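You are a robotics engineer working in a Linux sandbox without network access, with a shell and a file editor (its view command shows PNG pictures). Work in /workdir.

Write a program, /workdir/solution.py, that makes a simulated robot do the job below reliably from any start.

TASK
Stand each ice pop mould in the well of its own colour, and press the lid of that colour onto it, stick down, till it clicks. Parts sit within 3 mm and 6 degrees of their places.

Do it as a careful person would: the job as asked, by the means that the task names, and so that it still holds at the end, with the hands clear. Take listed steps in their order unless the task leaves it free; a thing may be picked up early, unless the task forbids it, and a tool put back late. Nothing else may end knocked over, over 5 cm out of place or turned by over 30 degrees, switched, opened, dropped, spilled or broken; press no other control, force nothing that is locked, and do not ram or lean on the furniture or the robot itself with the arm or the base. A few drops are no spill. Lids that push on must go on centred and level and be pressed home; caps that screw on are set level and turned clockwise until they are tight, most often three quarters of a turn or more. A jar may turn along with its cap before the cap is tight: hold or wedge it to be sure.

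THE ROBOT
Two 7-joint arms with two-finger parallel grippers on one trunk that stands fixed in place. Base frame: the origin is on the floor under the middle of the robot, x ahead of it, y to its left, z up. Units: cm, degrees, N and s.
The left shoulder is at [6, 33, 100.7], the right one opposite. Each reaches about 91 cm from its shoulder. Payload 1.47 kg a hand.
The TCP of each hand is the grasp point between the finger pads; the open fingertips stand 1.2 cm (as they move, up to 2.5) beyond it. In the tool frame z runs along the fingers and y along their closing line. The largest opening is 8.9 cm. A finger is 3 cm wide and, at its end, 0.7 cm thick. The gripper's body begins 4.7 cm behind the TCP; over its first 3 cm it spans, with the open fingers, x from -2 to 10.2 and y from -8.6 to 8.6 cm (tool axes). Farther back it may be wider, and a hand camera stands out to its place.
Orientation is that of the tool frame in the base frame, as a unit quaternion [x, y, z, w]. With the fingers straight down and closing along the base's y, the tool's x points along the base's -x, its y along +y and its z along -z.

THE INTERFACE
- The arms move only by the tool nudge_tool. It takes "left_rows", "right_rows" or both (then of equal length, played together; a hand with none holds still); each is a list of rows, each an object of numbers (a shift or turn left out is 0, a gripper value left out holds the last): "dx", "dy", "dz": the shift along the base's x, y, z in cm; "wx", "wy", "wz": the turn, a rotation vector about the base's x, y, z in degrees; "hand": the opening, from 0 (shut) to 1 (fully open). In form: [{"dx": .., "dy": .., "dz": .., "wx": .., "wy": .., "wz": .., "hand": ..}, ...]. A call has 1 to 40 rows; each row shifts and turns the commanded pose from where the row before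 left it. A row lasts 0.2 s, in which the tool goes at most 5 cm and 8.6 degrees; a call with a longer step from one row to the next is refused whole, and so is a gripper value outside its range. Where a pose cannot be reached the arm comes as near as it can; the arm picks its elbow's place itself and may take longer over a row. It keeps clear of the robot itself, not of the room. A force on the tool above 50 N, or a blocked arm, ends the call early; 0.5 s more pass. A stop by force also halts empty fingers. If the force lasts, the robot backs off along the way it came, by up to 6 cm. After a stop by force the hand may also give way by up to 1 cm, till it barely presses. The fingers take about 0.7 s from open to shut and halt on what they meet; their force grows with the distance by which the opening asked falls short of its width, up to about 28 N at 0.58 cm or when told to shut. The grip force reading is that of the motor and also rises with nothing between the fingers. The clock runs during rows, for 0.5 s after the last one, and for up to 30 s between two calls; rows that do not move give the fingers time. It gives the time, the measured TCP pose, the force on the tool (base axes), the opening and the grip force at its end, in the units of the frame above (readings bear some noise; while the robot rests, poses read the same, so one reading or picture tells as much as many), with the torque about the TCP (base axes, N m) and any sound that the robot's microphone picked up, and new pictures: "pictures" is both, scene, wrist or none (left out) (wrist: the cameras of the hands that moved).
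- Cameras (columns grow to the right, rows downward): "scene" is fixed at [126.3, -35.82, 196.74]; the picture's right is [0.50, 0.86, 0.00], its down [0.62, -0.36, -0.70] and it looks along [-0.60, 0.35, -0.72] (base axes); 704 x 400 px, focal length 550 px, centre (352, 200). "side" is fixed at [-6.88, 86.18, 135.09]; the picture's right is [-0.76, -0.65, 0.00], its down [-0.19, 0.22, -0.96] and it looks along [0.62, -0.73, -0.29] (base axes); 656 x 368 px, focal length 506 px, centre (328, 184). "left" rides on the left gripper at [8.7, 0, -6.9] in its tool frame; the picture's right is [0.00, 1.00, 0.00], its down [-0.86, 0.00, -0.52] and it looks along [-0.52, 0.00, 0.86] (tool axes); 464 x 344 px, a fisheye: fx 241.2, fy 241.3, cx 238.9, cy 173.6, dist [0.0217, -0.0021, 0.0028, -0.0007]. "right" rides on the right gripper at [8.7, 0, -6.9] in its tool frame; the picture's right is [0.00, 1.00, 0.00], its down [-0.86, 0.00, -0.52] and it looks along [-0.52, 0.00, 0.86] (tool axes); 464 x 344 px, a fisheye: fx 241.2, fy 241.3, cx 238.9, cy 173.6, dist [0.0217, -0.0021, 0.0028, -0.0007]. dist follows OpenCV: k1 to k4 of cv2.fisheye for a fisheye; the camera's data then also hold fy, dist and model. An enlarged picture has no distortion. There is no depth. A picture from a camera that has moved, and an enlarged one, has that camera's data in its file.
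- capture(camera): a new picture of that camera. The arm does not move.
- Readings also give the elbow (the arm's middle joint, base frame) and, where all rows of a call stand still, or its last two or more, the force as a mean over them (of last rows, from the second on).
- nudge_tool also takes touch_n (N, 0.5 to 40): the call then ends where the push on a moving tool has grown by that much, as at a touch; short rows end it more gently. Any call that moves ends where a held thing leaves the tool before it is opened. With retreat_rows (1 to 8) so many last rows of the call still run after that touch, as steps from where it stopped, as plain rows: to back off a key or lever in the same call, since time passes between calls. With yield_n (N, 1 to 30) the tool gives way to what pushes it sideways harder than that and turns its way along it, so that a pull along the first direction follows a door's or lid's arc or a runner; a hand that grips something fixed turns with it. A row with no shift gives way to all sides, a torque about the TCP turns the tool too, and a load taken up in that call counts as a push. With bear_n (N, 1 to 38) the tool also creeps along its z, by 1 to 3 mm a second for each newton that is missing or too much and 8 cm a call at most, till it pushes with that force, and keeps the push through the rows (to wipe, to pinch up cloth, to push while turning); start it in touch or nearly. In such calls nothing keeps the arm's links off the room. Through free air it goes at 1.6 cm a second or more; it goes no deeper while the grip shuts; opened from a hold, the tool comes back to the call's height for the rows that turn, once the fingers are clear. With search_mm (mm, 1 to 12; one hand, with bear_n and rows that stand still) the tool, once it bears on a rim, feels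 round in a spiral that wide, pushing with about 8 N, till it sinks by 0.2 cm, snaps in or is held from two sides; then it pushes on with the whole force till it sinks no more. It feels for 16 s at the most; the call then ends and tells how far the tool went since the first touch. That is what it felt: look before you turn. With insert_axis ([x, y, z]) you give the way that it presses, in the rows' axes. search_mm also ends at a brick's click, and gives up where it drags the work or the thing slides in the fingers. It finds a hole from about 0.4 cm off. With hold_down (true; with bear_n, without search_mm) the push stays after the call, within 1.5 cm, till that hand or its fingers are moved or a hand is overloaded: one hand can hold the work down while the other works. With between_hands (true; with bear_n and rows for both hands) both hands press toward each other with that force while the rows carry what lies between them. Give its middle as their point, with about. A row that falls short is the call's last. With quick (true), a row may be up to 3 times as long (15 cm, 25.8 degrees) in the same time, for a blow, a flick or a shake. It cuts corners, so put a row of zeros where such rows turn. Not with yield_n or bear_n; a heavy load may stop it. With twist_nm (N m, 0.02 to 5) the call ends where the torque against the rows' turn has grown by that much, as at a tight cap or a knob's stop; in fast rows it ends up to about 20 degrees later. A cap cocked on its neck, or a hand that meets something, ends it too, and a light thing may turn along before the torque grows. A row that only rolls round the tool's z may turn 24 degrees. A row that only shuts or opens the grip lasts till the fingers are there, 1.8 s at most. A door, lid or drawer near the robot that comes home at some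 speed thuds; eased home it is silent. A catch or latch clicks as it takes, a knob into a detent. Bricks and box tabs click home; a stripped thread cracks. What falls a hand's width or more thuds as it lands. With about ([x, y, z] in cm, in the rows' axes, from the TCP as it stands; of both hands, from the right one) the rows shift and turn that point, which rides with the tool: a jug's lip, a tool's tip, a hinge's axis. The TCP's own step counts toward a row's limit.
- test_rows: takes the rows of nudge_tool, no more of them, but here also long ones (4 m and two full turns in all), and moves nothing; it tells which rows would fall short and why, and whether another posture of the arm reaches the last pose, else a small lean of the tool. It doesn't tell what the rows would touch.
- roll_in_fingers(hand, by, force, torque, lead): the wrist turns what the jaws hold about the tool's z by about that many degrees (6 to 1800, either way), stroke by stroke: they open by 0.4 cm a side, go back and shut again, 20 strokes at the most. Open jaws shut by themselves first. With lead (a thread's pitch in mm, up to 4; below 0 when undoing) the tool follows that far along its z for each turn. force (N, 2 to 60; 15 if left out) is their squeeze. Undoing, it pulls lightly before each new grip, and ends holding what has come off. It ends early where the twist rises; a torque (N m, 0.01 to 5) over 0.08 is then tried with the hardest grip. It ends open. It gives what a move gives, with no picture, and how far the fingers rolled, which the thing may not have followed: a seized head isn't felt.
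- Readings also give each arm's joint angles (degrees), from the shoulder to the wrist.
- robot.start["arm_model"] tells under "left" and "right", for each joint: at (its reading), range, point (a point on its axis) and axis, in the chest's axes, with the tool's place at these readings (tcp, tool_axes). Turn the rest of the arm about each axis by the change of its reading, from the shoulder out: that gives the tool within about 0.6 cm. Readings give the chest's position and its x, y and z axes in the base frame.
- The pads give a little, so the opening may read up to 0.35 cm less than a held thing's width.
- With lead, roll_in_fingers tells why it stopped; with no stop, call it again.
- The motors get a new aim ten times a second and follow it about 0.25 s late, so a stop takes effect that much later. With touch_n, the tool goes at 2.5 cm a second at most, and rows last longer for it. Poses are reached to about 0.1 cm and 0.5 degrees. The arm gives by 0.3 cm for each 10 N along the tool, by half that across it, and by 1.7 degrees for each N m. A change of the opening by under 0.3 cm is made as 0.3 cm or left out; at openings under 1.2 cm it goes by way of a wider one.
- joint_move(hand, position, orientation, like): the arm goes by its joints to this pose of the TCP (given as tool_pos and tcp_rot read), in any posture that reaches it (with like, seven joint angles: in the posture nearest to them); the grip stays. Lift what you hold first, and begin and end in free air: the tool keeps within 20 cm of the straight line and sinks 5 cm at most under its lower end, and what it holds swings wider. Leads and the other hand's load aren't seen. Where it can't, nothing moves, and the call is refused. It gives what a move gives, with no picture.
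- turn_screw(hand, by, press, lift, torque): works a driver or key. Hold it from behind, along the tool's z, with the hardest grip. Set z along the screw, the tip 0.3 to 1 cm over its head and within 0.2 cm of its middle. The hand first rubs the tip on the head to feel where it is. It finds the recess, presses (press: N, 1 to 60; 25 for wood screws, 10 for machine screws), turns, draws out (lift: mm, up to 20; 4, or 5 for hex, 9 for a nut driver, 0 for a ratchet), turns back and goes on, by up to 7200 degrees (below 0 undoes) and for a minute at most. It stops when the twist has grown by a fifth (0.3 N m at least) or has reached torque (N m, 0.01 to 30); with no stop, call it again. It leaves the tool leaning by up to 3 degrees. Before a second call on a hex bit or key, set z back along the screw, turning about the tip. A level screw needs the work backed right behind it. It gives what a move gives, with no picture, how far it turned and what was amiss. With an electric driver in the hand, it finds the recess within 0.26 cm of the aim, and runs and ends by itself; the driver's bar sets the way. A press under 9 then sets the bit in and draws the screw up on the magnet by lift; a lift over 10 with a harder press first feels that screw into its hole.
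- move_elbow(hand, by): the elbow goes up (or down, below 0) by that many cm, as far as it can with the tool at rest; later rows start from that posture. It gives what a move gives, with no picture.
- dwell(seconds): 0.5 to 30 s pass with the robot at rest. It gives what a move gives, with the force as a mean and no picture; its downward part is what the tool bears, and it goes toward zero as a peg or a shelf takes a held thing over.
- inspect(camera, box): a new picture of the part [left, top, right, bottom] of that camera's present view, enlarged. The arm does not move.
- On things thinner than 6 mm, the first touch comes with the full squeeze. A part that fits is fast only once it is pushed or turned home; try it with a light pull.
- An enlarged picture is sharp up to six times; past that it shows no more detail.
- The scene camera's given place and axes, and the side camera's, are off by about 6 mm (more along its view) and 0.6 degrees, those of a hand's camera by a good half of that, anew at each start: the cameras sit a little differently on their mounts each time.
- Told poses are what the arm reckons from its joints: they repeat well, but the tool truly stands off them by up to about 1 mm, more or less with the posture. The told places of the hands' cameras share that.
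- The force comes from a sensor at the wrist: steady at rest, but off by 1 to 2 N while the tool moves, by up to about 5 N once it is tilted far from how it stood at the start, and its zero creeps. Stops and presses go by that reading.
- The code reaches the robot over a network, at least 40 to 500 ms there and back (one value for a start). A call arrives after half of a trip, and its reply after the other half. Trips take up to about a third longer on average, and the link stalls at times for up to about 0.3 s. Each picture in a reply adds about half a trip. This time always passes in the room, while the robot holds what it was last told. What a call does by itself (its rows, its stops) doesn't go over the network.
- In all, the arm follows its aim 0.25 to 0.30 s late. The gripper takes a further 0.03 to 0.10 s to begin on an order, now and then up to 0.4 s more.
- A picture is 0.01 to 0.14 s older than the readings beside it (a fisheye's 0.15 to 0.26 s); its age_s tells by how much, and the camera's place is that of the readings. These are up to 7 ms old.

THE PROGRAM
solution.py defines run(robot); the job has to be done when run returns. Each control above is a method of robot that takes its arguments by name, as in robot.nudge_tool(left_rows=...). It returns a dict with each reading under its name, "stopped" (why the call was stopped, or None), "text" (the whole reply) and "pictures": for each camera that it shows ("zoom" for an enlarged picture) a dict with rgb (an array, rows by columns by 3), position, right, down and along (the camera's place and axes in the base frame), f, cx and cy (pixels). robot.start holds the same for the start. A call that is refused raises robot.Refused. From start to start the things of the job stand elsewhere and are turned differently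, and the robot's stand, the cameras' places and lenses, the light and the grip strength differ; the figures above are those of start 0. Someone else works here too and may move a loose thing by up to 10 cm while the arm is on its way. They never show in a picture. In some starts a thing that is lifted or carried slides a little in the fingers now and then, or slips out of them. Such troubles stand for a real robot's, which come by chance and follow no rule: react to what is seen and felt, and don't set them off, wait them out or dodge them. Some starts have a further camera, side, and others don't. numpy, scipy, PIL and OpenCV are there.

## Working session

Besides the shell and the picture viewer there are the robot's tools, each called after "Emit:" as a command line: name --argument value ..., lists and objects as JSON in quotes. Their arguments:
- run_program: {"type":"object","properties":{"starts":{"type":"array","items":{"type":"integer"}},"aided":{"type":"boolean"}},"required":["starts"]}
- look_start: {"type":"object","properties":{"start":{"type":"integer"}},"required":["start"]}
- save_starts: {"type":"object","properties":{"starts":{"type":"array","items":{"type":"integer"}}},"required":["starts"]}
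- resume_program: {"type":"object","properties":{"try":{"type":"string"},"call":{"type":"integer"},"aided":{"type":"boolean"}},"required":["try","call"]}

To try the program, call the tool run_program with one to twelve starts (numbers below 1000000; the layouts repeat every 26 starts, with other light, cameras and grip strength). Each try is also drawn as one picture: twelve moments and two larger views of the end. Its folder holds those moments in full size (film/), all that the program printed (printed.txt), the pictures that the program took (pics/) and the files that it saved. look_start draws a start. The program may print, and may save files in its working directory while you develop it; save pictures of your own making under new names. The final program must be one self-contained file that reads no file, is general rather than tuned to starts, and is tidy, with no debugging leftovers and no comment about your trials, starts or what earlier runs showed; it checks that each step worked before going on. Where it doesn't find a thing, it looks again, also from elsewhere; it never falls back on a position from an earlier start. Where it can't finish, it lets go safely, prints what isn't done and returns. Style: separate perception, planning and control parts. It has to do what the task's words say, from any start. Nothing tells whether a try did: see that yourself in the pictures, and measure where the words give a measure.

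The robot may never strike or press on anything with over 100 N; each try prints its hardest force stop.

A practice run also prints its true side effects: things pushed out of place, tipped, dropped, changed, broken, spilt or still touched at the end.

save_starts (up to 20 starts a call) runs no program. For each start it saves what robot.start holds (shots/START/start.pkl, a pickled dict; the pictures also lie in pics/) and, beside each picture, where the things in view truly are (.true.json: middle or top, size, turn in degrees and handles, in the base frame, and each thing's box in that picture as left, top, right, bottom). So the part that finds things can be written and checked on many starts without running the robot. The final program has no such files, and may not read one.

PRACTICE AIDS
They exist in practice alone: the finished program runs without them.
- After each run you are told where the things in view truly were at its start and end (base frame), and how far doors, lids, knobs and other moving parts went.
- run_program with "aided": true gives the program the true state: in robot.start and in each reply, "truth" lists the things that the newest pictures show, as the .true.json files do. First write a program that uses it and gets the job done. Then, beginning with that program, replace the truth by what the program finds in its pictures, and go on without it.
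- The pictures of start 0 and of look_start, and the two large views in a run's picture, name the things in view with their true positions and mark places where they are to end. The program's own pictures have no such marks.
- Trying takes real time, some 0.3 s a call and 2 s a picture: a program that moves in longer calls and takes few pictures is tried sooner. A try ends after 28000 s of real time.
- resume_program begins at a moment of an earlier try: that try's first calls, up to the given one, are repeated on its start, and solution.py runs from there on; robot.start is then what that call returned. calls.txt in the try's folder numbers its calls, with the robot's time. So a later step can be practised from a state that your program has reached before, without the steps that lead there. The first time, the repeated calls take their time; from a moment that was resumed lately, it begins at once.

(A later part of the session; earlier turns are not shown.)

```bash
cd /workdir && cat src/c_fit.py src/f_room.py; cat dev/knock.py dev/mc2.py
```

```text
# =============================================================================
# Perception: measuring a pose from edges
# =============================================================================

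def hidden(points, eye, solids, margin):
    """Which of the points the (solid, pose) hide from the eye."""
    result = np.zeros(len(points), bool)
    middle = points.mean(0)
    sight, spread = unit(middle - eye), np.linalg.norm(points - middle, axis=1).max()
    for solid, pose in solids:
        if np.linalg.norm(np.cross(apply(pose, solid.centre) - eye, sight)) < spread + solid.radius + margin:
            local = inverse(pose)
            result |= solid.hides(apply(local, points), apply(local, eye), margin)
    return result


def edge_points(view, piece, scene):
    """Points on the piece's edges that the view should show, their kinds and outward normals."""
    kin = view.silhouette(solids_of([other for other in scene if other.colour == piece.colour]))
    found = []
    for solid in piece.solids:
        eye = apply(inverse(piece.pose), view.eye)
        start, end, kinds = solid.edges(eye)
        lengths = np.linalg.norm(np.cross(end - start, unit(start - eye)), axis=1)  # as they look from the eye
        marks = np.arange(0.01, lengths.sum(), 0.13 * solid.upper[:, 1].max() ** 0.6)
        index = np.searchsorted(np.cumsum(lengths), marks)
        back = (np.cumsum(lengths)[index] - marks) / lengths[index]
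        local, kinds = end[index] - back[:, None] * (end - start)[index], kinds[index]
        points = apply(piece.pose, local)
        pixels = view.project(points)
        tangents = unit(view.project(apply(piece.pose, local + 0.01 * unit(end - start)[index])) - pixels)
        normals = tangents[:, ::-1] * [1, -1]
        middles = np.where(kinds[:, None] == OUTLINE, solid.centre, solid.upper.mean(0))
        normals *= np.where(((pixels - view.project(apply(piece.pose, middles))) * normals).sum(1) < 0, -1, 1)[:, None]
        beyond = pixels + normals * np.maximum(0.12 * view.pixels_per_cm(points), 2.0)[:, None]
        others = [(other, pose) for other, pose in solids_of(scene) if not (other is solid and pose is piece.pose)]
        keep = (view.contains(pixels, 4) & view.contains(beyond)
                & ~hidden(points, view.eye, others, 0.03) & ~hidden(points, view.eye, view.screens, 0.1))
        if piece.kind == "well":
            keep &= local[:, 2] > WELL_HEIGHT - 0.8  # lower down the wall mirrors the white plate
        u, v = np.round(beyond[keep]).astype(int).T
        kinds = np.where((kinds[keep] == OUTLINE) & kin[v, u], CREASE, kinds[keep])
        found.append((points[keep], kinds, normals[keep]))
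    return [np.concatenate(column) for column in zip(*found)]


def profiles(image, pixels, normals, offsets):
    """The image along each normal, averaged a little along the edge."""
    total = 0.0
    for across in (-1.5, 0.0, 1.5):
        at = (pixels + across * normals[:, ::-1] * [1, -1])[:, None] + normals[:, None] * offsets[:, None]
        at = at.astype(np.float32)
        total = total + cv2.remap(image, at[..., 0], at[..., 1], cv2.INTER_LINEAR, borderMode=cv2.BORDER_REPLICATE)
    return total / 3


def match_edges(view, piece, scene, reach):
    """Edge points of the piece, with their normals and the pixels where the picture has them.

    Only matched points are returned; the last value is the number that were looked for.
    """
    points, kinds, normals = edge_points(view, piece, scene)
    if reach > 0.2:  # from afar only the signed edges are safe
        points, normals, kinds = (column[kinds != CREASE] for column in (points, normals, kinds))
    if not len(points):
        return points, normals, normals, 0
    pixels, scale = view.project(points), view.pixels_per_cm(points.mean(0))
    span, lag = max(int(reach * scale), 2), int(np.clip(0.08 * scale, 2, 5))
    offsets = np.arange(-span - lag - 3, span + lag + 4.0)
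    member = shows(view.labels, piece.colour).astype(np.float32)
    colours = profiles(view.smooth, pixels, normals, offsets)
    inside = profiles(member, pixels, normals, offsets)
    light = np.log(colours.max(2) + 20)

    def falls(values):
        sums = np.cumsum(values, 1)
        middle = np.arange(lag + 3, len(offsets) - lag - 3)
        return (sums[:, middle - 1] - sums[:, middle - lag - 1] - sums[:, middle + lag] + sums[:, middle]) / lag

    glow = falls(inside * np.clip(colours.max(2) / 110, 0, 1))
    shade = falls(light) * inside[:, lag + 3:-lag - 3]
    plain = np.linalg.norm(falls(np.log(colours + 20)), axis=2)
    coloured = inside[:, :lag + 3].mean(1, keepdims=True)
    glossy = (coloured < 0.5) & (coloured.mean() > 0.3)  # where gloss hides the colour, any contrast will do
    outline = np.maximum(glow * np.minimum(4 * plain, 1), 0.6 * np.minimum(plain, 1) * glossy)
    strength = np.choose(kinds[:, None], [outline, 2 * shade + glow, -2 * shade - glow, 1.5 * np.abs(shade)])
    near = offsets[lag + 3:-lag - 3]
    best = (strength * np.exp(-0.5 * (near / span) ** 2)).argmax(1)
    rows = np.arange(len(points))
    matched = strength[rows, best] > 0.2

    best = best + lag + 3
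    contrast = unit(colours[rows, best + lag] - colours[rows, best - lag])
    window = best[:, None] + np.arange(-3, 4)
    slope = ((colours[rows[:, None], window + 1] - colours[rows[:, None], window - 1]) * contrast[:, None]).sum(2)
    weight = np.maximum(slope - 0.5 * slope.max(1, keepdims=True), 0) + 1e-9
    offset = (weight * offsets[window]).sum(1) / weight.sum(1)
    targets = pixels + normals * offset[:, None]
    return points[matched], normals[matched], targets[matched], len(points)


def fit_edges(views, body, others, poses_of, spread, reaches):
    """Find the parameters at which the body's edges lie on those of the pictures.

    `poses_of(parameters)` gives the body's pose and each camera's; `spread` is how far each
    parameter is expected to lie from zero. Returns the parameters and, for each view, the
    share of the edges that fit and their number.
    """
    spread = np.asarray(spread, float)
    values = np.zeros(len(spread))
    for reach in reaches:
        pose, cameras = poses_of(values)
        pieces, matches = placed(body, pose), []
        for view, camera in zip(views, cameras):
            view.pose = camera
            found = [match_edges(view, piece, pieces + list(others), reach) for piece in pieces]
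            points, normals, targets = (np.concatenate([entry[k] for entry in found]) for k in range(3))
            matches.append((apply(inverse(pose), points), normals / view.pixels_per_cm(points)[:, None],
                            targets, sum(entry[3] for entry in found)))

        def misses(trial):
            body_pose, camera_poses = poses_of(trial)
            return [((view.project(apply(body_pose, points), camera) - targets) * normals).sum(1)
                    for view, camera, (points, normals, targets, _) in zip(views, camera_poses, matches)]

        for tolerance in (reach, reach / 2.5, reach / 5):
            miss = np.concatenate(misses(values))
            jacobian = np.array([np.concatenate(misses(values + step)) - miss for step in np.diag(spread * 1e-3)]) * 1e3
            weights = 1 / (1 + (miss / tolerance) ** 2) ** 2 / max(0.06, reach / 3) ** 2
            normal = (jacobian * weights) @ jacobian.T + np.eye(len(values))
            values = values - spread * np.linalg.solve(normal, (jacobian * weights) @ miss + values / spread)
    counts = [np.exp(-0.5 * (miss / 0.04) ** 2).sum() for miss in misses(values)]
    return values, [(count / max(match[3], 1), count) for count, match in zip(counts, matches)]


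REACHES = (0.6, 0.5, 0.35, 0.25, 0.18, 0.14, 0.12, 0.1)


def measure(views, body, pose, spread, others=(), reaches=REACHES):
    """The body's pose near the given one, and the share of its edges that fit (0 if few show)."""
    cameras = [view.pose for view in views]
    values, fits = fit_edges(views, body, others, lambda step: (nudged(pose, step), cameras), spread, reaches)
    return nudged(pose, values), max(share if count >= 25 else 0.0 for share, count in fits)


def calibrate(views, rack, others):
    """A hand camera's mount and the rack's pose, from views of the rack from several sides."""
    def poses_of(values):
        return nudged(rack, values[:6]), [nudged(view.told, values[6:]) for view in views]

    spread = [1.0, 1.0, 0.3, 0.1, 0.1, 4.0] + [0.35] * 3 + [0.4] * 3
    values, fits = fit_edges(views, WELLS, others, poses_of, spread, (0.9, 0.7) + REACHES)
    return nudged(np.eye(4), values[6:]), nudged(rack, values[:6]), min(share for share, _ in fits)


# =============================================================================
# Planning: keeping clear
# =============================================================================

def surface_points(solids, spacing=0.5):
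    """Points spread over the solids' surfaces."""
    points = []
    for solid in solids:
        lower, upper = (np.r_[ring, ring[:1]] for ring in (solid.lower, solid.upper))
        around = np.r_[0, np.cumsum(np.linalg.norm(np.diff(upper, axis=0), axis=1))]
        marks = np.arange(0, around[-1], spacing)
        lower, upper = (np.stack([np.interp(marks, around, axis) for axis in ring.T], 1) for ring in (lower, upper))
        shares = np.linspace(0, 1, int((upper[0, 2] - lower[0, 2]) / spacing) + 2)
        points += [lower + share * (upper - lower) for share in shares]
        points += [(ring + ring.mean(0)) / 2 for ring in (lower, upper)]
    return np.concatenate(points)


SURFACES = {kind: surface_points(solids) for kind, solids in SHAPES.items()}
BOUNDS = {kind: np.array([(solid.corners.min(0), solid.corners.max(0)) for solid in solids])
          for kind, solids in SHAPES.items()}
PLATE_SURFACE = surface_points([PLATE])
BOX_CORNERS = np.array(list(itertools.product((0, 1), repeat=3)))


def corners_of(boxes):
    return boxes[:, BOX_CORNERS, [0, 1, 2]].reshape(-1, 3)


def hand_points(tool, opening):
    """Points spread over a hand's surface."""
    points = []
    for low, high in hand_boxes(opening):
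        grid = np.stack(np.meshgrid(*[np.linspace(a, b, int((b - a) / 1.2) + 2) for a, b in zip(low, high)]), -1)
        points.append(grid[((grid == low) | (grid == high)).any(-1)])
    return apply(tool, np.concatenate(points))


def distance_to_points(boxes, pose, points, limit=3.0):
    """Least distance of the posed boxes from the points (below zero: they overlap), up to the limit."""
    local = (points - pose[:3, 3]) @ pose[:3, :3]
    local = local[((local > boxes[:, 0].min(0) - limit) & (local < boxes[:, 1].max(0) + limit)).all(1), None]
    return np.maximum(boxes[:, 0] - local, local - boxes[:, 1]).max(2).min(initial=limit)


class Obstacles:
    """The table, the known parts and the unknown things that stand beyond them."""
    CLUTTER_HEIGHT = 11.5

    def __init__(self, scene, but=(), extra=np.zeros((0, 3))):
        self.table = scene.table
        self.far_edge = 0.0 if scene.zone is None else scene.zone[:, 0, 0].max() + 2.0
        points = [apply(piece.pose, SURFACES[piece.kind]) for piece in scene.pieces(but)]
        if scene.rack is not None and ("rack", None) not in but:
            points.append(apply(scene.rack, PLATE_SURFACE))
        self.points = np.concatenate(points + [extra])

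    def ceiling(self, pose):
        """The height above which nothing stands near the pose."""
        near = np.linalg.norm(self.points[:, :2] - pose[:2, 3], axis=1) < 14
        return self.points[near & (self.points[:, 2] < self.table + 15), 2].max(initial=self.table + 10)

    def hand_clearance(self, tools, opening):
        boxes = hand_boxes(opening)
        lowest = (np.array(tools)[:, 2] @ np.c_[corners_of(boxes), np.ones(8 * len(boxes))].T).min()
        return min([lowest - self.table] + [distance_to_points(boxes, tool, self.points) for tool in tools])

    def load_clearance(self, tools, load):
        return min(distance_to_points(BOUNDS[load.kind], tool @ load.pose, self.points) for tool in tools)

    def intrusion(self, tools, opening, load=None):
        """How far the hand or its load reaches in among the unknown things."""
        corners = corners_of(hand_boxes(opening))
        corners = corners if load is None else np.r_[corners, load.corners()]
        points = np.concatenate([apply(tool, corners) for tool in tools])
        return max(np.minimum(points[:, 0] - self.far_edge, 2 * (self.table + self.CLUTTER_HEIGHT - points[:, 2])).max(), 0)

    def passage(self, tools, opening, load=None):
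        """Least clearance of a hand and its load that pass through free air."""
        clearance = self.hand_clearance(tools, opening)
        if load is not None:
            lowest = min(load.moved(tool).corners()[:, 2].min() for tool in tools)
            clearance = min(clearance, self.load_clearance(tools, load), lowest - self.table)
        return clearance

    def headroom(self, tools, opening, load=None):
        """The same, with regard to the unknown things as well."""
        return self.passage(tools, opening, load) - self.intrusion(tools, opening, load)


# ---- development test: tip lids over and drag them ----
TEST = [[34.89, 17.75, 124.72], [42.36, 49.74, 116.86]]
KNOCKED, DRAGS = [], Counter()
_next = Job.next_step
def knock(s, part):
    piece = s.scene.loose[part]
    pick = cheapest(s.planner.picks(piece, [g for g in GRASPS['lid'] if g.width == STICK_WIDTH and g.pose[2, 2] < -0.95]))
    if pick is None: return False
    hand = pick.hand
    work = s.reach_for(part, hand, pick.grasp, pick.visit, 7.0)
    if work is None: return False
    points = Obstacles(s.scene, but=[part]).points[:, :2]
    def room(d):
        ends = [piece.middle()[:2] + k * d[:2] for k in (5, 9)]
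        return min(np.linalg.norm(points - e, axis=1).min() for e in ends) - 100 * (ends[1][0] < s.scene.zone[:, 0, 0].min() + 5)
    d = max((work[:3, 1], -work[:3, 1]), key=room)
    say('KNOCK', part, d, room(d))
    if room(d) < 3: hand.back_out(); return False
    low = shift(*-2.5 * d) @ shift(z=1.8) @ work
    low = shift(*5.0 * d) @ low
    hand.glide([shift(z=2.5) @ low, low], 1.0); hand.glide([shift(*4.5 * d) @ low], 0.3)
    hand.way_out = [shift(z=8) @ hand.pose]; hand.back_out()
    s.scene.forget(part)
    return True
def next_step(s):
    if NOW[0] > 1150: raise RuntimeError('test over')
    if not KNOCKED:
        KNOCKED.append(0); n = 0
        for part in [p for p in s.scene.loose if p[0] == 'lid']:
            if n < 3: n += knock(s, part)
        raise Setback('TEST knocked')
    if s.holder is None:
        for part, piece in s.scene.loose.items():
            if part[0] == 'lid' and not piece.upright() and DRAGS[part] < 3:
                DRAGS[part] += 1
                step = s.planner.make_room(part)
                if step: return step
                DRAGS[part] = 3
        if len(KNOCKED) == 1:
            KNOCKED.append(0); raise Setback('TEST dragged')
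    return _next(s)
_drag = Job.drag
def drag(s, part, *a):
    old = Hand.set_on
    def mark(h, *b): DRAGS[part] = 3; return old(h, *b)
    Hand.set_on = mark
    try: _drag(s, part, *a)
    finally: Hand.set_on = old
_run2 = run
def run(robot):
    if any(np.allclose(robot.start['left_tool_pos'], p, atol=0.3) for p in TEST):
        Job.next_step, Job.drag = next_step, drag
    _run2(robot)
# mc2.py kind seed count : offline plans for parts that have fallen against the rack
src=open('/workdir/dev/dry.py').read().split("if __name__")[0]; exec(src)
L=pickle.load(open('/workdir/tmp/layouts.pkl','rb'))
def case(kind,seed):
    rng=np.random.default_rng(seed); i=int(rng.integers(20)); lay=dict(L[i])
    sc=Scene(); sc.rack=lay['rack']; sc.loose={p:Piece(*p,lay[p]) for p in PARTS}; sc.mark_zone()
    order=[(kind,c) for c in rng.permutation(COLOURS).tolist()]; k=int(rng.integers(5)); part=order[k]
    seated=order[:k]+[p for p in PARTS if kind=='lid' and p[0]=='mould']
    for p in seated: sc.seated.add(p); del sc.loose[p]
    around=Obstacles(sc,but=[part]); plate=apply(sc.rack,PLATE_SURFACE)
    r=int(rng.choice(len(RESTS[kind]),p=[0,.75,.25,0] if kind=='mould' else [0,.4,.3,.15,.15]))
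    while True:
        x,y=sc.rack[:2,3]+rng.uniform(-20,20,2)
        pose=shift(x,y,sc.table)@turn(z=rng.uniform(0,360))@RESTS[kind][r]
        if distance_to_points(BOUNDS[kind],pose,around.points)>0 and distance_to_points(BOUNDS[kind],pose,plate)<1.5 and x>sc.zone[:,0,0].min():break
    lay[part]=pose
    return i,lay,part,seated,sc.zone,r,k
if __name__=='__main__':
    kind=sys.argv[1]; bad=0
    seeds=list(map(int,sys.argv[2].split(','))) if ',' in sys.argv[2] else range(int(sys.argv[2]),int(sys.argv[2])+int(sys.argv[3]))
    for seed in seeds:
        i,lay,part,seated,zone,r,k=case(kind,seed); t=time.time(); pose=lay[part]
        ok,out=dry(lay,pickle.load(open(f'/workdir/shots/{i%20}/start.pkl','rb')),parts=[part],seated=seated,zone=zone); bad+=not ok
        print(seed,i,'on',k,'rest',r,Piece(*part,pose).middle()[:2].round(),apply(inverse(lay['rack']),Piece(*part,pose).middle())[:2].round(),'dir',round(np.degrees(np.arctan2(pose[1,2],pose[0,2]))),'%.0fs'%(time.time()-t),*out,flush=True)
    print('bad',bad)
```

```bash
cd /workdir && cat dev/hook.py && cat dev/dry.py && grep -c SLID runs/02[234]_*/log.txt | grep -v ':0' ; grep -h -A12 SLID runs/02[234]_*/log.txt | grep -E "SLID|load" | cut -c1-170 | head -60
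```

```text
# ---- development hook (not part of the final program) ----
import pickle, sys, traceback
np.set_printoptions(suppress=True, precision=2, linewidth=200)
LOG = []
def six(T): return np.r_[T[:3,3],Rotation.from_matrix(T[:3,:3]).as_rotvec(degrees=True)]
NOW = [0.0, 0]; PICS = [-1]
OUT = open('log.txt', 'w'); _print = print
def say(*a): _print('%6.1f c%d' % tuple(NOW), *a, file=OUT, flush=True)
def print(*a, **k):
    say(*a); _print('%d' % NOW[0], *a, **k)
class Spy:
    def __init__(s, r): s.r = r; s.start = r.start; s.Refused = r.Refused
    def __getattr__(s, n):
        def f(**k):
            if NOW[0] > 2600: raise RuntimeError('dev cap on time')
            try: x = getattr(s.r, n)(**k)
            except s.r.Refused as e: say('REFUSED', n, e); raise
            NOW[1] += 1; PICS[0] += n in ('capture', 'inspect')
            if 'time' in x: NOW[0] = x['time']
            ls = [l for l in x['text'].split('\n') if 'heard' in l]
            if ls or (x['stopped'] and 'as much as was asked' not in x['stopped']): say('  !', n, ls, x['stopped'])
            return x
        return f
_vi = View.__init__
def vi(s, picture, *a, **k):
    _vi(s, picture, *a, **k); s.call = PICS[0]; s.meta = {q: v for q, v in picture.items() if q != 'rgb'}
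View.__init__ = vi
def vrec(v): return dict(call=v.call, meta=v.meta, mount=inverse(v.told) @ v.pose, screens=[((so.lower, so.upper), p) for so, p in v.screens])
def prec(ps): return [(p.kind, p.colour, p.pose) for p in ps]
_measure = measure; NM = [0]
def measure(*a, **k):
    NM[0] += 1; return _measure(*a, **k)
_refine = refine; QUIET = []; SHARES = []
def refine(view, body, pose, spread, others):
    NM[0] = 0; t = time.process_time(); r = _refine(view, body, pose, spread, others)
    by = sys._getframe(1).f_code.co_name
    if QUIET: SHARES.append('%.2f/%.2f' % r[1:]); return r
    LOG.append(dict(what='measure', by=by, views=[vrec(view)], body=prec(body), pose=pose, spread=spread, others=prec(others), result=tuple(r)))
    say('   ', by, body[0].part, 'p%d' % view.call, six(inverse(pose) @ r[0]), '%.2f' % r[1], 'n%d cpu %.1f' % (NM[0], time.process_time() - t))
    return r
_calibrate = calibrate
def calibrate(views, rack, others):
    r = _calibrate(views, rack, others)
    LOG.append(dict(what='calibrate', views=[vrec(v) for v in views], pose=rack, result=r))
    say('calibrate', six(r[0]), six(r[1]), '%.2f' % r[2], 'from', six(rack)); return r
_fp = Scene.find_parts
def fp(s, views, wanted):
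    seated = set(s.seated); t = time.process_time(); r = _fp(s, views, wanted)
    LOG.append(dict(what='parts', views=[vrec(v) for v in views], rack=s.rack, seated=seated, wanted=wanted, loose=prec(s.loose.values())))
    say('parts: missing', r, 'seated', sorted(s.seated), 'cpu %.1f' % (time.process_time() - t))
    for p in s.loose.values(): say('      ', p.part, p.pose[:3, 3], 'axis', p.pose[:3, 2], 'yaw %.0f' % heading(p.pose))
    return r
Scene.find_parts = fp
_ns = Planner.next_step
def ns(s, parts):
    t = time.process_time(); step = _ns(s, parts)
    if not parts: return step
    part, plan, relay = step or (parts, None, False)
    d = ''
    if isinstance(plan, Fetch): d = (plan.hand.side, plan.grasp.width, plan.visit.work[:3, 3], plan.visit.work[:3, 0], plan.visit.work[:3, 2], plan.visit.gate[:3, 3], plan.visit.posture.round())
    if isinstance(plan, Visit): d = (plan.work[:3, 3], plan.work[:3, 0], plan.work[:3, 2], plan.gate[:3, 3], plan.posture.round())
    if isinstance(plan, Handover): d = (plan.grasp.width, plan.grasp.pose[:3, 2], plan.gate[:3, 3], plan.gate[:3, 2], plan.posture.round())
    say('PLAN', part, type(plan).__name__, 'relay' * relay, plan and '%.2f' % plan.cost, *d, 'cpu %.1f' % (time.process_time() - t))
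    return step
Planner.next_step = ns
_mr = Planner.make_room
def mr(s, part):
    t = time.process_time(); step = _mr(s, part)
    say('PLAN', part, 'Drag', step and (step.plan.hand.side, step.plan.visit.work[:3, 3], step.plan.visit.work[:3, 0], step.plan.visit.work[:3, 2], step.plan.way), 'cpu %.1f' % (time.process_time() - t))
    return step
Planner.make_room = mr
_mls = Scene.measure_loose
def mls(s, view, part):
    old = s.loose[part]; QUIET.append(1); t = time.process_time(); r = _mls(s, view, part); QUIET.pop(); new = s.loose.get(part)
    LOG.append(dict(what='loose', views=[vrec(view)], old=prec([old]), new=new and prec([new]), others=prec(s.pieces(but=[part]))))
    say('    loose', part, 'p%d' % view.call, new and (new.middle(), 'moved', new.middle() - old.middle(), 'turned %.0f' % gap_between(old.pose, new.pose)[1], 'axis', new.pose[:3, 2]), ' '.join(SHARES), 'cpu %.1f' % (time.process_time() - t)); SHARES.clear()
    return r
Scene.measure_loose = mls
def wrap(name, show):
    old = getattr(Hand, name)
    def new(s, *a, **k):
        r = old(s, *a, **k); show(s, r, *a); return r
    setattr(Hand, name, new)
_slid = has_slid
def has_slid(*a):
    r = _slid(*a)
    if r: say('   SLID')
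    return r
_ml = measure_load
def measure_load(view, tool, load, others):
    r = _ml(view, tool, load, others)
    if r: say('      load', six(r.pose @ inverse(load.pose)))
    return r
wrap('feel', lambda s, r, t, *a: say('   feel left %.2f' % r, 'off', step_between(t, s.measured)))
wrap('grip', lambda s, r, l, w: say('   grip %.2f of %.2f' % (s.opening, w), s.force))
def on_set(s, r, t, p):
    if 'lid' not in sys._getframe(2).f_locals: return say('   set_on F', s.force)
    f = sys._getframe(2).f_locals; lid = f['lid']; lip = apply(s.measured @ s.load.pose, [0, 0, CAP_LIP])
    at = apply(inverse(lid), lip) - [0, 0, CAP_LIP]; c = s.contact(lip, f['zero']) @ lid[:3, :2]
    LOG.append(dict(what='probe', side=s.side, part=s.load.part, lid=lid, work=f['work'], at=at, contact=c, F=s.force - f['zero'][0], t=NOW[0]))
    say('     probe', s.side, at * [1, 1, -1], 'c', c, 'F', s.force - f['zero'][0], 'open %.2f' % s.opening)
wrap('set_on', on_set)
_glide = Hand.glide
def glide(s, *a, **k):
    r = _glide(s, *a, **k)
    if sys._getframe(1).f_code.co_name == 'press_till_click': say('     press', six(s.measured), 'F', s.force, 'open %.2f' % s.opening)
    if sys._getframe(1).f_code.co_name == 'drag': say('     dragged', six(s.measured), 'F', s.force)
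    return r
Hand.glide = glide
_travel = Hand.travel
def travel(s, stops):
    if len(stops) > 1: say('   via', len(stops) - 1)
    q = s.joints; r = _travel(s, stops)
    d = s.joints - stops[-1][1]
    if max(abs(d[0] + d[2]), abs(d[[1, 3, 4, 5, 6]]).max()) > 8: say('   POSTURE', s.side, q, s.joints, [x[1] for x in stops])
    return r
Hand.travel = travel
_run = run
def run(robot):
    try: _run(Spy(robot))
    except Exception: traceback.print_exc(file=sys.stdout)
    say('cpu', time.process_time())
    pickle.dump(LOG, open('log.pkl', 'wb'))
exec(open('/workdir/dev/h.py').read())
class FH:
    def __init__(s,start,side):
        s.side=side; s.arm=Arm(start,side); s.pose,s.joints=s.arm.parked; s.opening=4.; s.load=None
    def carried(s): return [] if s.load is None else [s.load.moved(s.pose)]
EX=[]
def lean(T): return round(np.degrees(np.arccos(np.clip(-T[2,2],-1,1))))
def dry(lay,start,verbose=False,parts=PARTS,seated=(),zone=None):
    sc=Scene(); sc.rack=lay['rack']; sc.loose={p:Piece(*p,lay[p]) for p in PARTS if p in lay}; sc.mark_zone()
    if zone is not None: sc.zone=zone
    for p in seated: sc.seated.add(p); sc.loose.pop(p,None)
    H=[FH(start,s) for s in HANDS]; pl=Planner(sc,H); out=[]; ok=True
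    def go(h,pose,q):
        if np.abs(q-h.joints).max()<1: return ''
        r=pl.route(h,pose,q)
        if r and h.load is not None:
            c=[h.joints]+[x[1] for x in r]; T=np.concatenate([h.arm.sweep(a,b) for a,b in zip(c,c[1:])])
            EX.append(((T@np.r_[h.load.middle(),1])[:,0]-sc.zone[:,0,0].min()))
        h.pose,h.joints=pose,q
        return '!NOROUTE' if r is None else '~'*(len(r)-1)
    def alone(h,pose,q): o=pl.other(h); return go(o,*o.arm.parked)+go(h,pose,q)
    for part in sorted(parts,key=lambda p:(p[0]=='lid',sc.exposure(np.eye(4),sc.loose[p]) if p in sc.loose else 0)):
        if part not in sc.loose: continue
        txt=part[0][0]+part[1][0]+':'
        for n in range(10):
            _,plan,relay=pl.next_step([part]) or (part in sc.loose and pl.make_room(part)) or (0,None,0)
            hold=next((h for h in H if h.load),None)
            if plan is None:
                txt+=' !NONE'; ok=False
                for h in H: h.load=None
                break
            if isinstance(plan,Fetch):
                h=plan.hand; h.opening=plan.grasp.width+2; txt+=alone(h,plan.visit.gate,plan.visit.posture)
                txt+=' %s%s%d'%(h.side[0].upper(),'e' if plan.grasp.width>3.6 else 's',lean(plan.visit.work))
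                h.load=load_of(part,plan.grasp); h.opening=plan.grasp.width; del sc.loose[part]
                g=h.pose; h.pose=plan.visit.work; w=pl.way_from_edge(h)
                if w: txt+='(low %.0f)'%gap_between(w[0],w[1])[0]; h.pose=w[-1]; h.joints=h.arm.solve(h.pose)[0][0]
                else: txt+='(EXPOSED %.0f)'%sc.exposure(h.pose,h.load)*int(part[0]=='mould' and sc.exposure(h.pose,h.load)>2); h.pose=g
            elif isinstance(plan,Drag):
                h=plan.hand; txt+=alone(h,plan.visit.gate,plan.visit.posture)+' DRAG%s'%plan.way.round(); sc.loose[part]=sc.loose[part].moved(shift(*plan.way))
            elif isinstance(plan,Handover):
                t=pl.other(hold); t.opening=plan.grasp.width+2
                txt+=alone(hold,plan.gate,plan.posture)+go(t,plan.taker_gate,plan.taker_posture)+'>'
                t.pose=plan.taker_gate@shift(z=7); t.joints=t.arm.solve(t.pose)[0][0]; t.load=load_of(part,plan.grasp); t.opening=plan.grasp.width
                hold.load=None; hold.opening+=2; hold.pose=hold.pose@shift(z=-7); hold.joints=hold.arm.solve(hold.pose)[0][0]
                txt+=go(hold,*hold.arm.parked)+('e' if plan.grasp.width>3.6 else 's')
            else:
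                txt+=alone(hold,plan.gate,plan.posture); piece=hold.load.moved(plan.work); hold.load=None
                txt+=' %s%d(%.1f)'%('RELAY' if relay else '',lean(plan.work),plan.cost)
                if relay: sc.loose[part]=piece
                else: sc.seated.add(part); break
        else: txt+=' !LOOP'; ok=False
        out.append(txt)
    return ok and not any('!' in t for t in out),out
if __name__=='__main__':
    L=pickle.load(open(sys.argv[1],'rb'))
    for i in map(int,sys.argv[2:]):
        t=time.time(); ok,out=dry(L[i],pickle.load(open(f'/workdir/shots/{i%20}/start.pkl','rb')))
        e=np.concatenate(EX); print(i,ok,'over front: <0 %.2f <4 %.2f mean %.1f'%((e<0).mean(),(e<4).mean(),e.mean()),EX.clear() or '','%.0fs'%(time.time()-t),L[i]['rack'][:2,3].round(),round(heading(L[i]['rack'])),' | '.join(out),flush=True)
runs/022_start64/log.txt:1
runs/023_start96/log.txt:1
runs/024_start82/log.txt:1
runs/024_start83/log.txt:4
 361.5 c155    SLID
 364.7 c158     measure_load ('mould', 'pink') p60 [-0.02  0.   -0.53 -0.02  0.06  0.08] 0.73 n1 cpu 0.1
 364.7 c158       load [-0.02  0.   -0.53 -0.01  0.02  0.07]
 413.7 c183    SLID
 416.8 c186     measure_load ('lid', 'green') p70 [-0.17 -0.04 -0.02  0.47  5.23  2.49] 0.68 n8 cpu 1.0
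 416.8 c186       load [-0.17 -0.04 -0.02  0.47  5.23  2.49]
 222.2 c119    SLID
 227.0 c123     measure_load ('mould', 'pink') p50 [ 0.02 -0.   -0.65  0.87  8.4   0.31] 0.74 n1 cpu 0.1
 227.0 c123       load [ 0.02 -0.   -0.65  0.87  8.4   0.31]
 244.2 c122    SLID
 249.1 c126     measure_load ('mould', 'red') p53 [-0.    0.    0.01 -1.63 -0.01 -0.08] 0.59 n7 cpu 0.4
 249.1 c126       load [-0.    0.    0.01 -1.63 -0.01 -0.08]
 254.6 c129    SLID
 259.4 c133     measure_load ('mould', 'red') p57 [ 0.01 -0.01 -0.02 -0.79  0.13  0.4 ] 0.59 n7 cpu 0.4
 259.4 c133       load [ 0.01 -0.01 -0.02 -0.79  0.13  0.4 ]
 264.8 c136    SLID
 269.7 c140     measure_load ('mould', 'red') p61 [ 0.02 -0.03 -0.01  0.58  0.45  1.73] 0.58 n7 cpu 0.4
 269.7 c140       load [ 0.02 -0.03 -0.01  0.58  0.45  1.73]
 274.9 c143    SLID
 279.6 c147     measure_load ('mould', 'red') p65 [-0.03  0.01  0.03  0.51  0.06 -0.47] 0.59 n7 cpu 0.5
 279.6 c147       load [-0.03  0.01  0.03  0.51  0.06 -0.47]
```

```bash
cd /workdir && for r in 022_start64 023_start96 024_start82; do grep -B3 -A3 SLID runs/$r/log.txt | cut -c1-150; echo; done; awk '$1>225 && $1<300' runs/024_start83/log.txt | cut -c1-150
```

```text
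 356.0 c152       load [-0.1  -0.06 -0.01  0.11  0.1  -0.11]
 356.0 c153     measure_rack ('well', 'pink') p57 [-0.01  0.01 -0.07 -0.   -0.    0.18] 0.58 n5 cpu 1.3
 361.5 c155     has_slid ('mould', 'pink') p58 [-0.07 -0.   -0.5   0.23 -0.18  0.48] 0.69 n7 cpu 0.4
 361.5 c155    SLID
 364.7 c156 PLAN ('mould', 'pink') Visit  0.23 [53.57 -9.31 99.23] [ 1.    0.04 -0.  ] [-0. -0. -1.] [ 59.88  -9.31 110.2 ] [24. 26.  0. 59.  0. 94. 2
 364.7 c158     measure_load ('mould', 'pink') p60 [-0.02  0.   -0.53 -0.02  0.06  0.08] 0.73 n1 cpu 0.1
 364.7 c158       load [-0.02  0.   -0.53 -0.01  0.02  0.07]

 408.7 c180       load [ 0.27  0.12 -0.08 -0.22 -8.45 -0.12]
 408.7 c181     measure_seated ('mould', 'green') p67 [-0.09  0.12  0.02  0.1   0.32 -0.3 ] 0.94 n1 cpu 0.1
 413.7 c183     has_slid ('lid', 'green') p68 [-0.17 -0.04 -0.02  0.49  5.38  2.79] 0.72 n8 cpu 0.9
 413.7 c183    SLID
 416.8 c184 PLAN ('lid', 'green') Visit  0.79 [ 54.73   3.73 102.75] [-0.99 -0.09 -0.11] [ 0.11  0.01 -0.99] [ 54.73   3.73 111.45] [  33.   15.    0.
 416.8 c186     measure_load ('lid', 'green') p70 [-0.17 -0.04 -0.02  0.47  5.23  2.49] 0.68 n8 cpu 1.0
 416.8 c186       load [-0.17 -0.04 -0.02  0.47  5.23  2.49]

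 217.4 c116       load [ 0.01 -0.04  0.03 -0.91 -0.07 -0.5 ]
 217.4 c117     measure_rack ('well', 'pink') p47 [-0.1   0.05 -0.    0.    0.    0.77] 0.61 n5 cpu 1.5
 222.2 c119     has_slid ('mould', 'pink') p48 [ 0.02 -0.   -0.3   0.84  4.    0.35] 0.78 n1 cpu 0.1
 222.2 c119    SLID
 224.9 c120 PLAN ('mould', 'pink') Visit  0.82 [49.56 -7.32 99.3 ] [ 0.93 -0.27  0.26] [ 0.25 -0.05 -0.97] [ 57.16  -7.32 110.29] [41. 27.  0. 63. -7.
 227.0 c123     measure_load ('mould', 'pink') p50 [ 0.02 -0.   -0.65  0.87  8.4   0.31] 0.74 n1 cpu 0.1
 227.0 c123       load [ 0.02 -0.   -0.65  0.87  8.4   0.31]

 230.3 c114    feel left 0.00 off [-0.01  0.04  0.03  0.07  0.04 -0.08]
 231.9 c115    grip 2.75 of 2.76 [-0.2 -0.4  0.2]
 235.1 c116 PLAN ('mould', 'red') Visit  0.83 [ 67.74 -16.22  99.26] [-0.01  0.88  0.47] [-0.    0.47 -0.88] [ 61.95 -17.79 110.24] [  4.  17.   0.  7
 238.7 c119     measure_load ('mould', 'red') p49 [ 0.23 -0.2  -0.33 -0.84 -2.97  2.41] 0.54 n8 cpu 0.5
 238.7 c119       load [ 0.23 -0.2  -0.33 -0.84 -2.97  2.41]
 238.7 c120     measure_rack ('well', 'pink') p50 [ 0.1  -0.06 -0.02  0.    0.   -0.1 ] 0.47 n6 cpu 1.8
 244.2 c122     has_slid ('mould', 'red') p51 [-0.18  0.05  0.3  -0.72  2.93 -2.02] 0.68 n7 cpu 0.4
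 244.2 c122    SLID
 247.1 c123 PLAN ('mould', 'red') Visit  0.94 [ 67.88 -16.35  98.85] [-0.05  0.86  0.52] [-0.02  0.52 -0.86] [ 62.08 -17.91 109.82] [  3.  18.   0.  7
 249.1 c126     measure_load ('mould', 'red') p53 [-0.    0.    0.01 -1.63 -0.01 -0.08] 0.59 n7 cpu 0.4
 249.1 c126       load [-0.    0.    0.01 -1.63 -0.01 -0.08]
 249.1 c127     measure_rack ('well', 'pink') p54 [ 0.01 -0.02 -0.01  0.   -0.   -0.04] 0.49 n6 cpu 1.7
 254.6 c129     has_slid ('mould', 'red') p55 [-0.18  0.04  0.3   0.6   2.96 -1.24] 0.70 n7 cpu 0.4
 254.6 c129    SLID
 257.6 c130 PLAN ('mould', 'red') Visit  1.07 [ 67.86 -16.37  98.85] [-0.04  0.86  0.52] [-0.05  0.51 -0.86] [ 62.06 -17.93 109.82] [  3.  20.   0.  7
 259.4 c133     measure_load ('mould', 'red') p57 [ 0.01 -0.01 -0.02 -0.79  0.13  0.4 ] 0.59 n7 cpu 0.4
 259.4 c133       load [ 0.01 -0.01 -0.02 -0.79  0.13  0.4 ]
 259.4 c134     measure_rack ('well', 'pink') p58 [-0.02  0.    0.    0.   -0.    0.04] 0.51 n5 cpu 1.5
 264.8 c136     has_slid ('mould', 'red') p59 [-0.19  0.01  0.31  0.54  2.82 -0.12] 0.63 n7 cpu 0.4
 264.8 c136    SLID
 267.9 c137 PLAN ('mould', 'red') Visit  1.13 [ 67.86 -16.35  98.83] [-0.05  0.86  0.51] [-0.06  0.51 -0.86] [ 62.07 -17.91 109.8 ] [  3.  21.   0.  7
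 269.7 c140     measure_load ('mould', 'red') p61 [ 0.02 -0.03 -0.01  0.58  0.45  1.73] 0.58 n7 cpu 0.4
 269.7 c140       load [ 0.02 -0.03 -0.01  0.58  0.45  1.73]
 269.7 c141     measure_rack ('well', 'pink') p62 [ 0.02 -0.01 -0.01  0.   -0.    0.01] 0.51 n5 cpu 1.4
 274.9 c143     has_slid ('mould', 'red') p63 [-0.21  0.05  0.32  0.24  2.41 -2.32] 0.66 n7 cpu 0.4
 274.9 c143    SLID
 277.8 c144 PLAN ('mould', 'red') Visit  1.02 [ 67.89 -16.38  98.81] [-0.08  0.86  0.51] [-0.05  0.51 -0.86] [ 62.09 -17.94 109.78] [  3.  20.   0.  7
 279.6 c147     measure_load ('mould', 'red') p65 [-0.03  0.01  0.03  0.51  0.06 -0.47] 0.59 n7 cpu 0.5
 279.6 c147       load [-0.03  0.01  0.03  0.51  0.06 -0.47]
 279.6 c148     measure_rack ('well', 'pink') p66 [-0.02 -0.   -0.01  0.   -0.   -0.03] 0.49 n6 cpu 1.8
 285.1 c150     has_slid ('mould', 'red') p67 [-0.17  0.04  0.27 -0.29  2.37 -1.57] 0.56 n7 cpu 0.4
 289.4 c152    feel left 3.89 off [-0.07 -0.04  3.89 -0.25  0.08 -0.32]
 292.1 c154    feel left 4.16 off [ 0.06 -0.01  4.16  0.16  0.02  0.25]
 294.7 c156    feel left 4.01 off [ 0.01 -0.08  4.01  0.26  0.08  0.35]
 297.2 c158    feel left 4.13 off [ 0.01  0.04  4.13 -0.35 -0.03 -0.26]
```

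```bash
cd /workdir && grep -n -A14 "def drag" bak/src09/i_job.py; grep -h -B2 -A4 "dragged" runs/02*/log.txt | cut -c1-160 | head -70
```

```text
235:    def drag(self, part, hand, grasp, visit, way):
236-        work = self.reach_for(part, hand, grasp, visit, 0.0)
237-        if work is not None:
238-            hand.open(0.0)
239-            if not 0 < hand.feel(shift(z=-0.7) @ work) < 1.5:
240-                raise Setback(f"the fingertips didn't come down on the {part[1]} {part[0]}")
241-            hand.set_on(hand.measured, np.array([0, 0, -5.0]))
242-            hand.way_out = [shift(*way, 8) @ work]
243-            hand.glide([shift(*way) @ hand.pose], 0.8)
244-            self.scene.loose[part] = self.scene.loose[part].moved(shift(*way))
245-            hand.back_out()
246-            self.check_surroundings(hand)
247-
248-    def pass_over(self, plan):
249-        giver, grasp = self.holder, plan.grasp
 138.5 c62    feel left 0.67 off [-0.03 -0.02  0.67 -0.01  0.02 -0.23]
 139.6 c63    set_on F [1.6 0.1 4.4]
 142.6 c64      dragged [  59.35   29.72   94.9  -126.58 -127.66    0.18] F [0.7 0.6 4.3]
 144.1 c65 PLAN ('mould', 'red') Fetch  0.58 left 2.76 [52.12 23.38 98.21] [ 0.98 -0.22 -0.  ] [-0.  0. -1.] [ 57.39  23.38 110.21] [11. 10.  0. 83.  0. 87. -2.
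 149.0 c68     loose ('mould', 'red') p27 (array([52.1 , 23.43, 94.2 ]), 'moved', array([-0.02,  0.05,  0.01]), 'turned 5', 'axis', array([ 0., -0.,  1.])) 0.93
 154.4 c70    feel left 0.00 off [-0.03 -0.02 -0.1   0.13  0.18 -0.19]
 155.7 c71    grip 2.72 of 2.76 [0.  0.4 0.6]
--
 142.5 c64    feel left 1.42 off [-0.03 -0.02  1.42  0.11  0.13 -0.06]
 143.8 c65    set_on F [-1.1  0.3  5. ]
 150.4 c66      dragged [  67.05   21.45   95.09 -166.26  -44.63  -29.93] F [1.6 1.6 5.8]
 151.9 c67 PLAN ('mould', 'yellow') Fetch  0.50 left 2.76 [56.24 23.47 98.22] [0.1  0.96 0.26] [ 0.03  0.26 -0.97] [ 56.24  23.47 110.22] [ 18.   9.   0.  84. -
 155.5 c70     loose ('mould', 'yellow') p27 (array([56.14, 23.37, 94.21]), 'moved', array([-0.11, -0.11,  0.  ]), 'turned 10', 'axis', array([-0.,  0.,  1.])) 
 161.0 c72    feel left 0.00 off [-0.02 -0.1   0.03 -0.02  0.07 -0.23]
 162.3 c73    grip 2.73 of 2.76 [-0.1  0.1  0.1]
--
 227.7 c96    feel left 0.67 off [ 0.03 -0.01  0.67  0.13  0.03 -0.04]
 228.8 c97    set_on F [1.2 0.1 4.4]
 232.9 c98      dragged [ 57.01  16.39  94.93 -89.5  155.51   0.  ] F [0.6 0.6 4.1]
 234.4 c99 PLAN ('mould', 'pink') Fetch  2.21 right 4.25 [55.92 16.   93.16] [0.87 0.32 0.39] [ 0.36  0.13 -0.92] [ 55.92  16.   105.15] [ 47.  30.   0.  70. -1
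 241.9 c103     loose ('mould', 'pink') p38 (array([57.96, 17.24, 91.47]), 'moved', array([0.96, 0.72, 0.04]), 'turned 1', 'axis', array([0.93, 0.36, 0.04])) 0.
 247.8 c105    feel left 0.00 off [-0.01  0.06  0.   -0.39 -0.34 -0.1 ]
 249.7 c106    grip 4.35 of 4.25 [0.5 0.7 0.7]
--
 132.7 c63    feel left 0.61 off [ 0.08  0.03  0.6  -0.33 -0.04  0.26]
 133.7 c64    set_on F [ 0.2 -0.3  4.2]
 136.3 c65      dragged [  61.37   31.71   94.99 -179.76   -1.62    0.72] F [-1.1  1.   6.7]
 137.6 c66 PLAN ('mould', 'red') Fetch  0.44 left 2.76 [63.17 42.43 98.25] [ 0.11  0.99 -0.  ] [-0. -0. -1.] [ 63.17  35.65 110.25] [-3. 22.  0. 66.  0. 92. 81.
 141.1 c69     loose ('mould', 'red') p27 (array([62.67, 42.12, 94.33]), 'moved', array([-0.51, -0.31,  0.09]), 'turned 9', 'axis', array([0., 0., 1.])) 0.92 cp
 146.3 c71    feel left 0.00 off [ 0.03  0.01 -0.07  0.01  0.15  0.21]
 147.5 c72    grip 2.75 of 2.76 [-0.1 -0.2  0.2]
--
 167.6 c64    feel left 0.65 off [ 0.09 -0.01  0.64 -0.01  0.15  0.01]
 169.2 c65    set_on F [0.  0.  4.2]
 172.1 c66      dragged [  61.19   -4.96   95.09 -166.57  -44.27  -29.4 ] F [-0.4  0.   1. ]
 173.8 c67 PLAN ('mould', 'red') Fetch  0.64 left 2.76 [63.79  6.64 98.23] [ 0.61  0.79 -0.  ] [-0. -0. -1.] [ 58.33   9.13 110.23] [25. 22.  0. 65.  0. 92. 77.
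 180.8 c71     loose ('mould', 'red') p27 (array([63.89,  6.61, 94.21]), 'moved', array([ 0.1 , -0.03, -0.  ]), 'turned 4', 'axis', array([0., 0., 1.])) 0.86 cp
 187.9 c73    feel left 0.00 off [ 0.12  0.04 -0.01 -0.22 -0.07  0.36]
 189.8 c74    grip 2.77 of 2.76 [0.2 0.1 0.1]
--
 547.0 c203    feel left 0.28 off [-0.01  0.07  0.27  0.05  0.07  0.13]
 548.5 c204    set_on F [-1.9 -0.4  5.2]
 551.6 c205      dragged [  61.91  -16.68   95.4  -145.59  -84.14  -25.09] F [ 0.  -0.5  1.6]
 553.3 c206 PLAN ('mould', 'green') Fetch  3.32 right 4.25 [70.54 -4.74 93.14] [ 0.88 -0.36  0.31] [ 0.29 -0.12 -0.95] [ 65.05  -7.15 105.14] [ 28.  24.   0.  7
 558.1 c208 Setback: the red lid is no longer where it was.
 605.8 c234 parts: missing [] seated [('mould', 'red')] cpu 27.4
 605.8 c234        ('mould', 'pink') [51.85 31.49 90.  ] axis [0. 0. 1.] yaw -105
--
 653.5 c240    feel left 0.96 off [ 0.03  0.03  0.96 -0.09 -0.24  0.02]
 654.9 c241    set_on F [-1.  -0.2  5.8]
 658.1 c242      dragged [  62.01  -17.15   95.2  -145.16  -82.51  -25.98] F [-0.4 -0.2  1.3]
 659.8 c243 PLAN ('lid', 'red') Fetch  3.21 right 5.27 [ 63.22 -15.14  93.05] [0.01 0.97 0.22] [ 0.    0.22 -0.97] [ 63.22 -15.14 105.07] [ 12.  22.   0.  76.  
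 663.9 c245 Setback: the red lid is no longer where it was.
 713.6 c271 parts: missing [] seated [('mould', 'red')] cpu 26.6
 713.6 c271        ('mould', 'pink') [51.85 31.49 90.  ] axis [0. 0. 1.] yaw -105
--
 760.4 c277    feel left 0.91 off [-0.01  0.01  0.91  0.16  0.13  0.1 ]
 762.0 c278    set_on F [-1.6 -1.   6.1]
 765.2 c279      dragged [  62.06  -17.07   95.25 -145.45  -82.58  -25.66] F [-0.4  0.   1.5]
 766.9 c280 PLAN ('mould', 'green') Fetch  5.56 right 4.25 [71.21 -4.91 93.14] [ 0.82 -0.48  0.31] [ 0.27 -0.15 -0.95] [ 61.11  -9.26 105.14] [ 29.  16.   0.  8
 772.1 c282 Setback: the red lid is no longer where it was.
 825.5 c308 parts: missing [] seated [('mould', 'red')] cpu 28.4
 825.5 c308        ('mould', 'pink') [51.85 31.49 90.  ] axis [0. 0. 1.] yaw -105
--
 874.1 c314    feel left 0.94 off [ 0.01  0.02  0.94 -0.02 -0.12  0.12]
 875.6 c315    set_on F [-1.3  0.2  6.3]
 878.7 c316      dragged [  62.06  -17.1    95.26 -145.72  -82.74  -25.88] F [-0.4  0.2  1.6]
 880.5 c317 PLAN ('mould', 'green') Fetch  6.46 right 4.45 [67.66 -2.86 93.23] [ 0.73 -0.42  0.54] [ 0.47 -0.27 -0.84] [ 67.66  -2.86 105.23] [ 35.  31.   0.  6
 886.0 c319 Setback: the red lid is no longer where it was.
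 936.4 c345 parts: missing [] seated [('mould', 'red')] cpu 22.5
```

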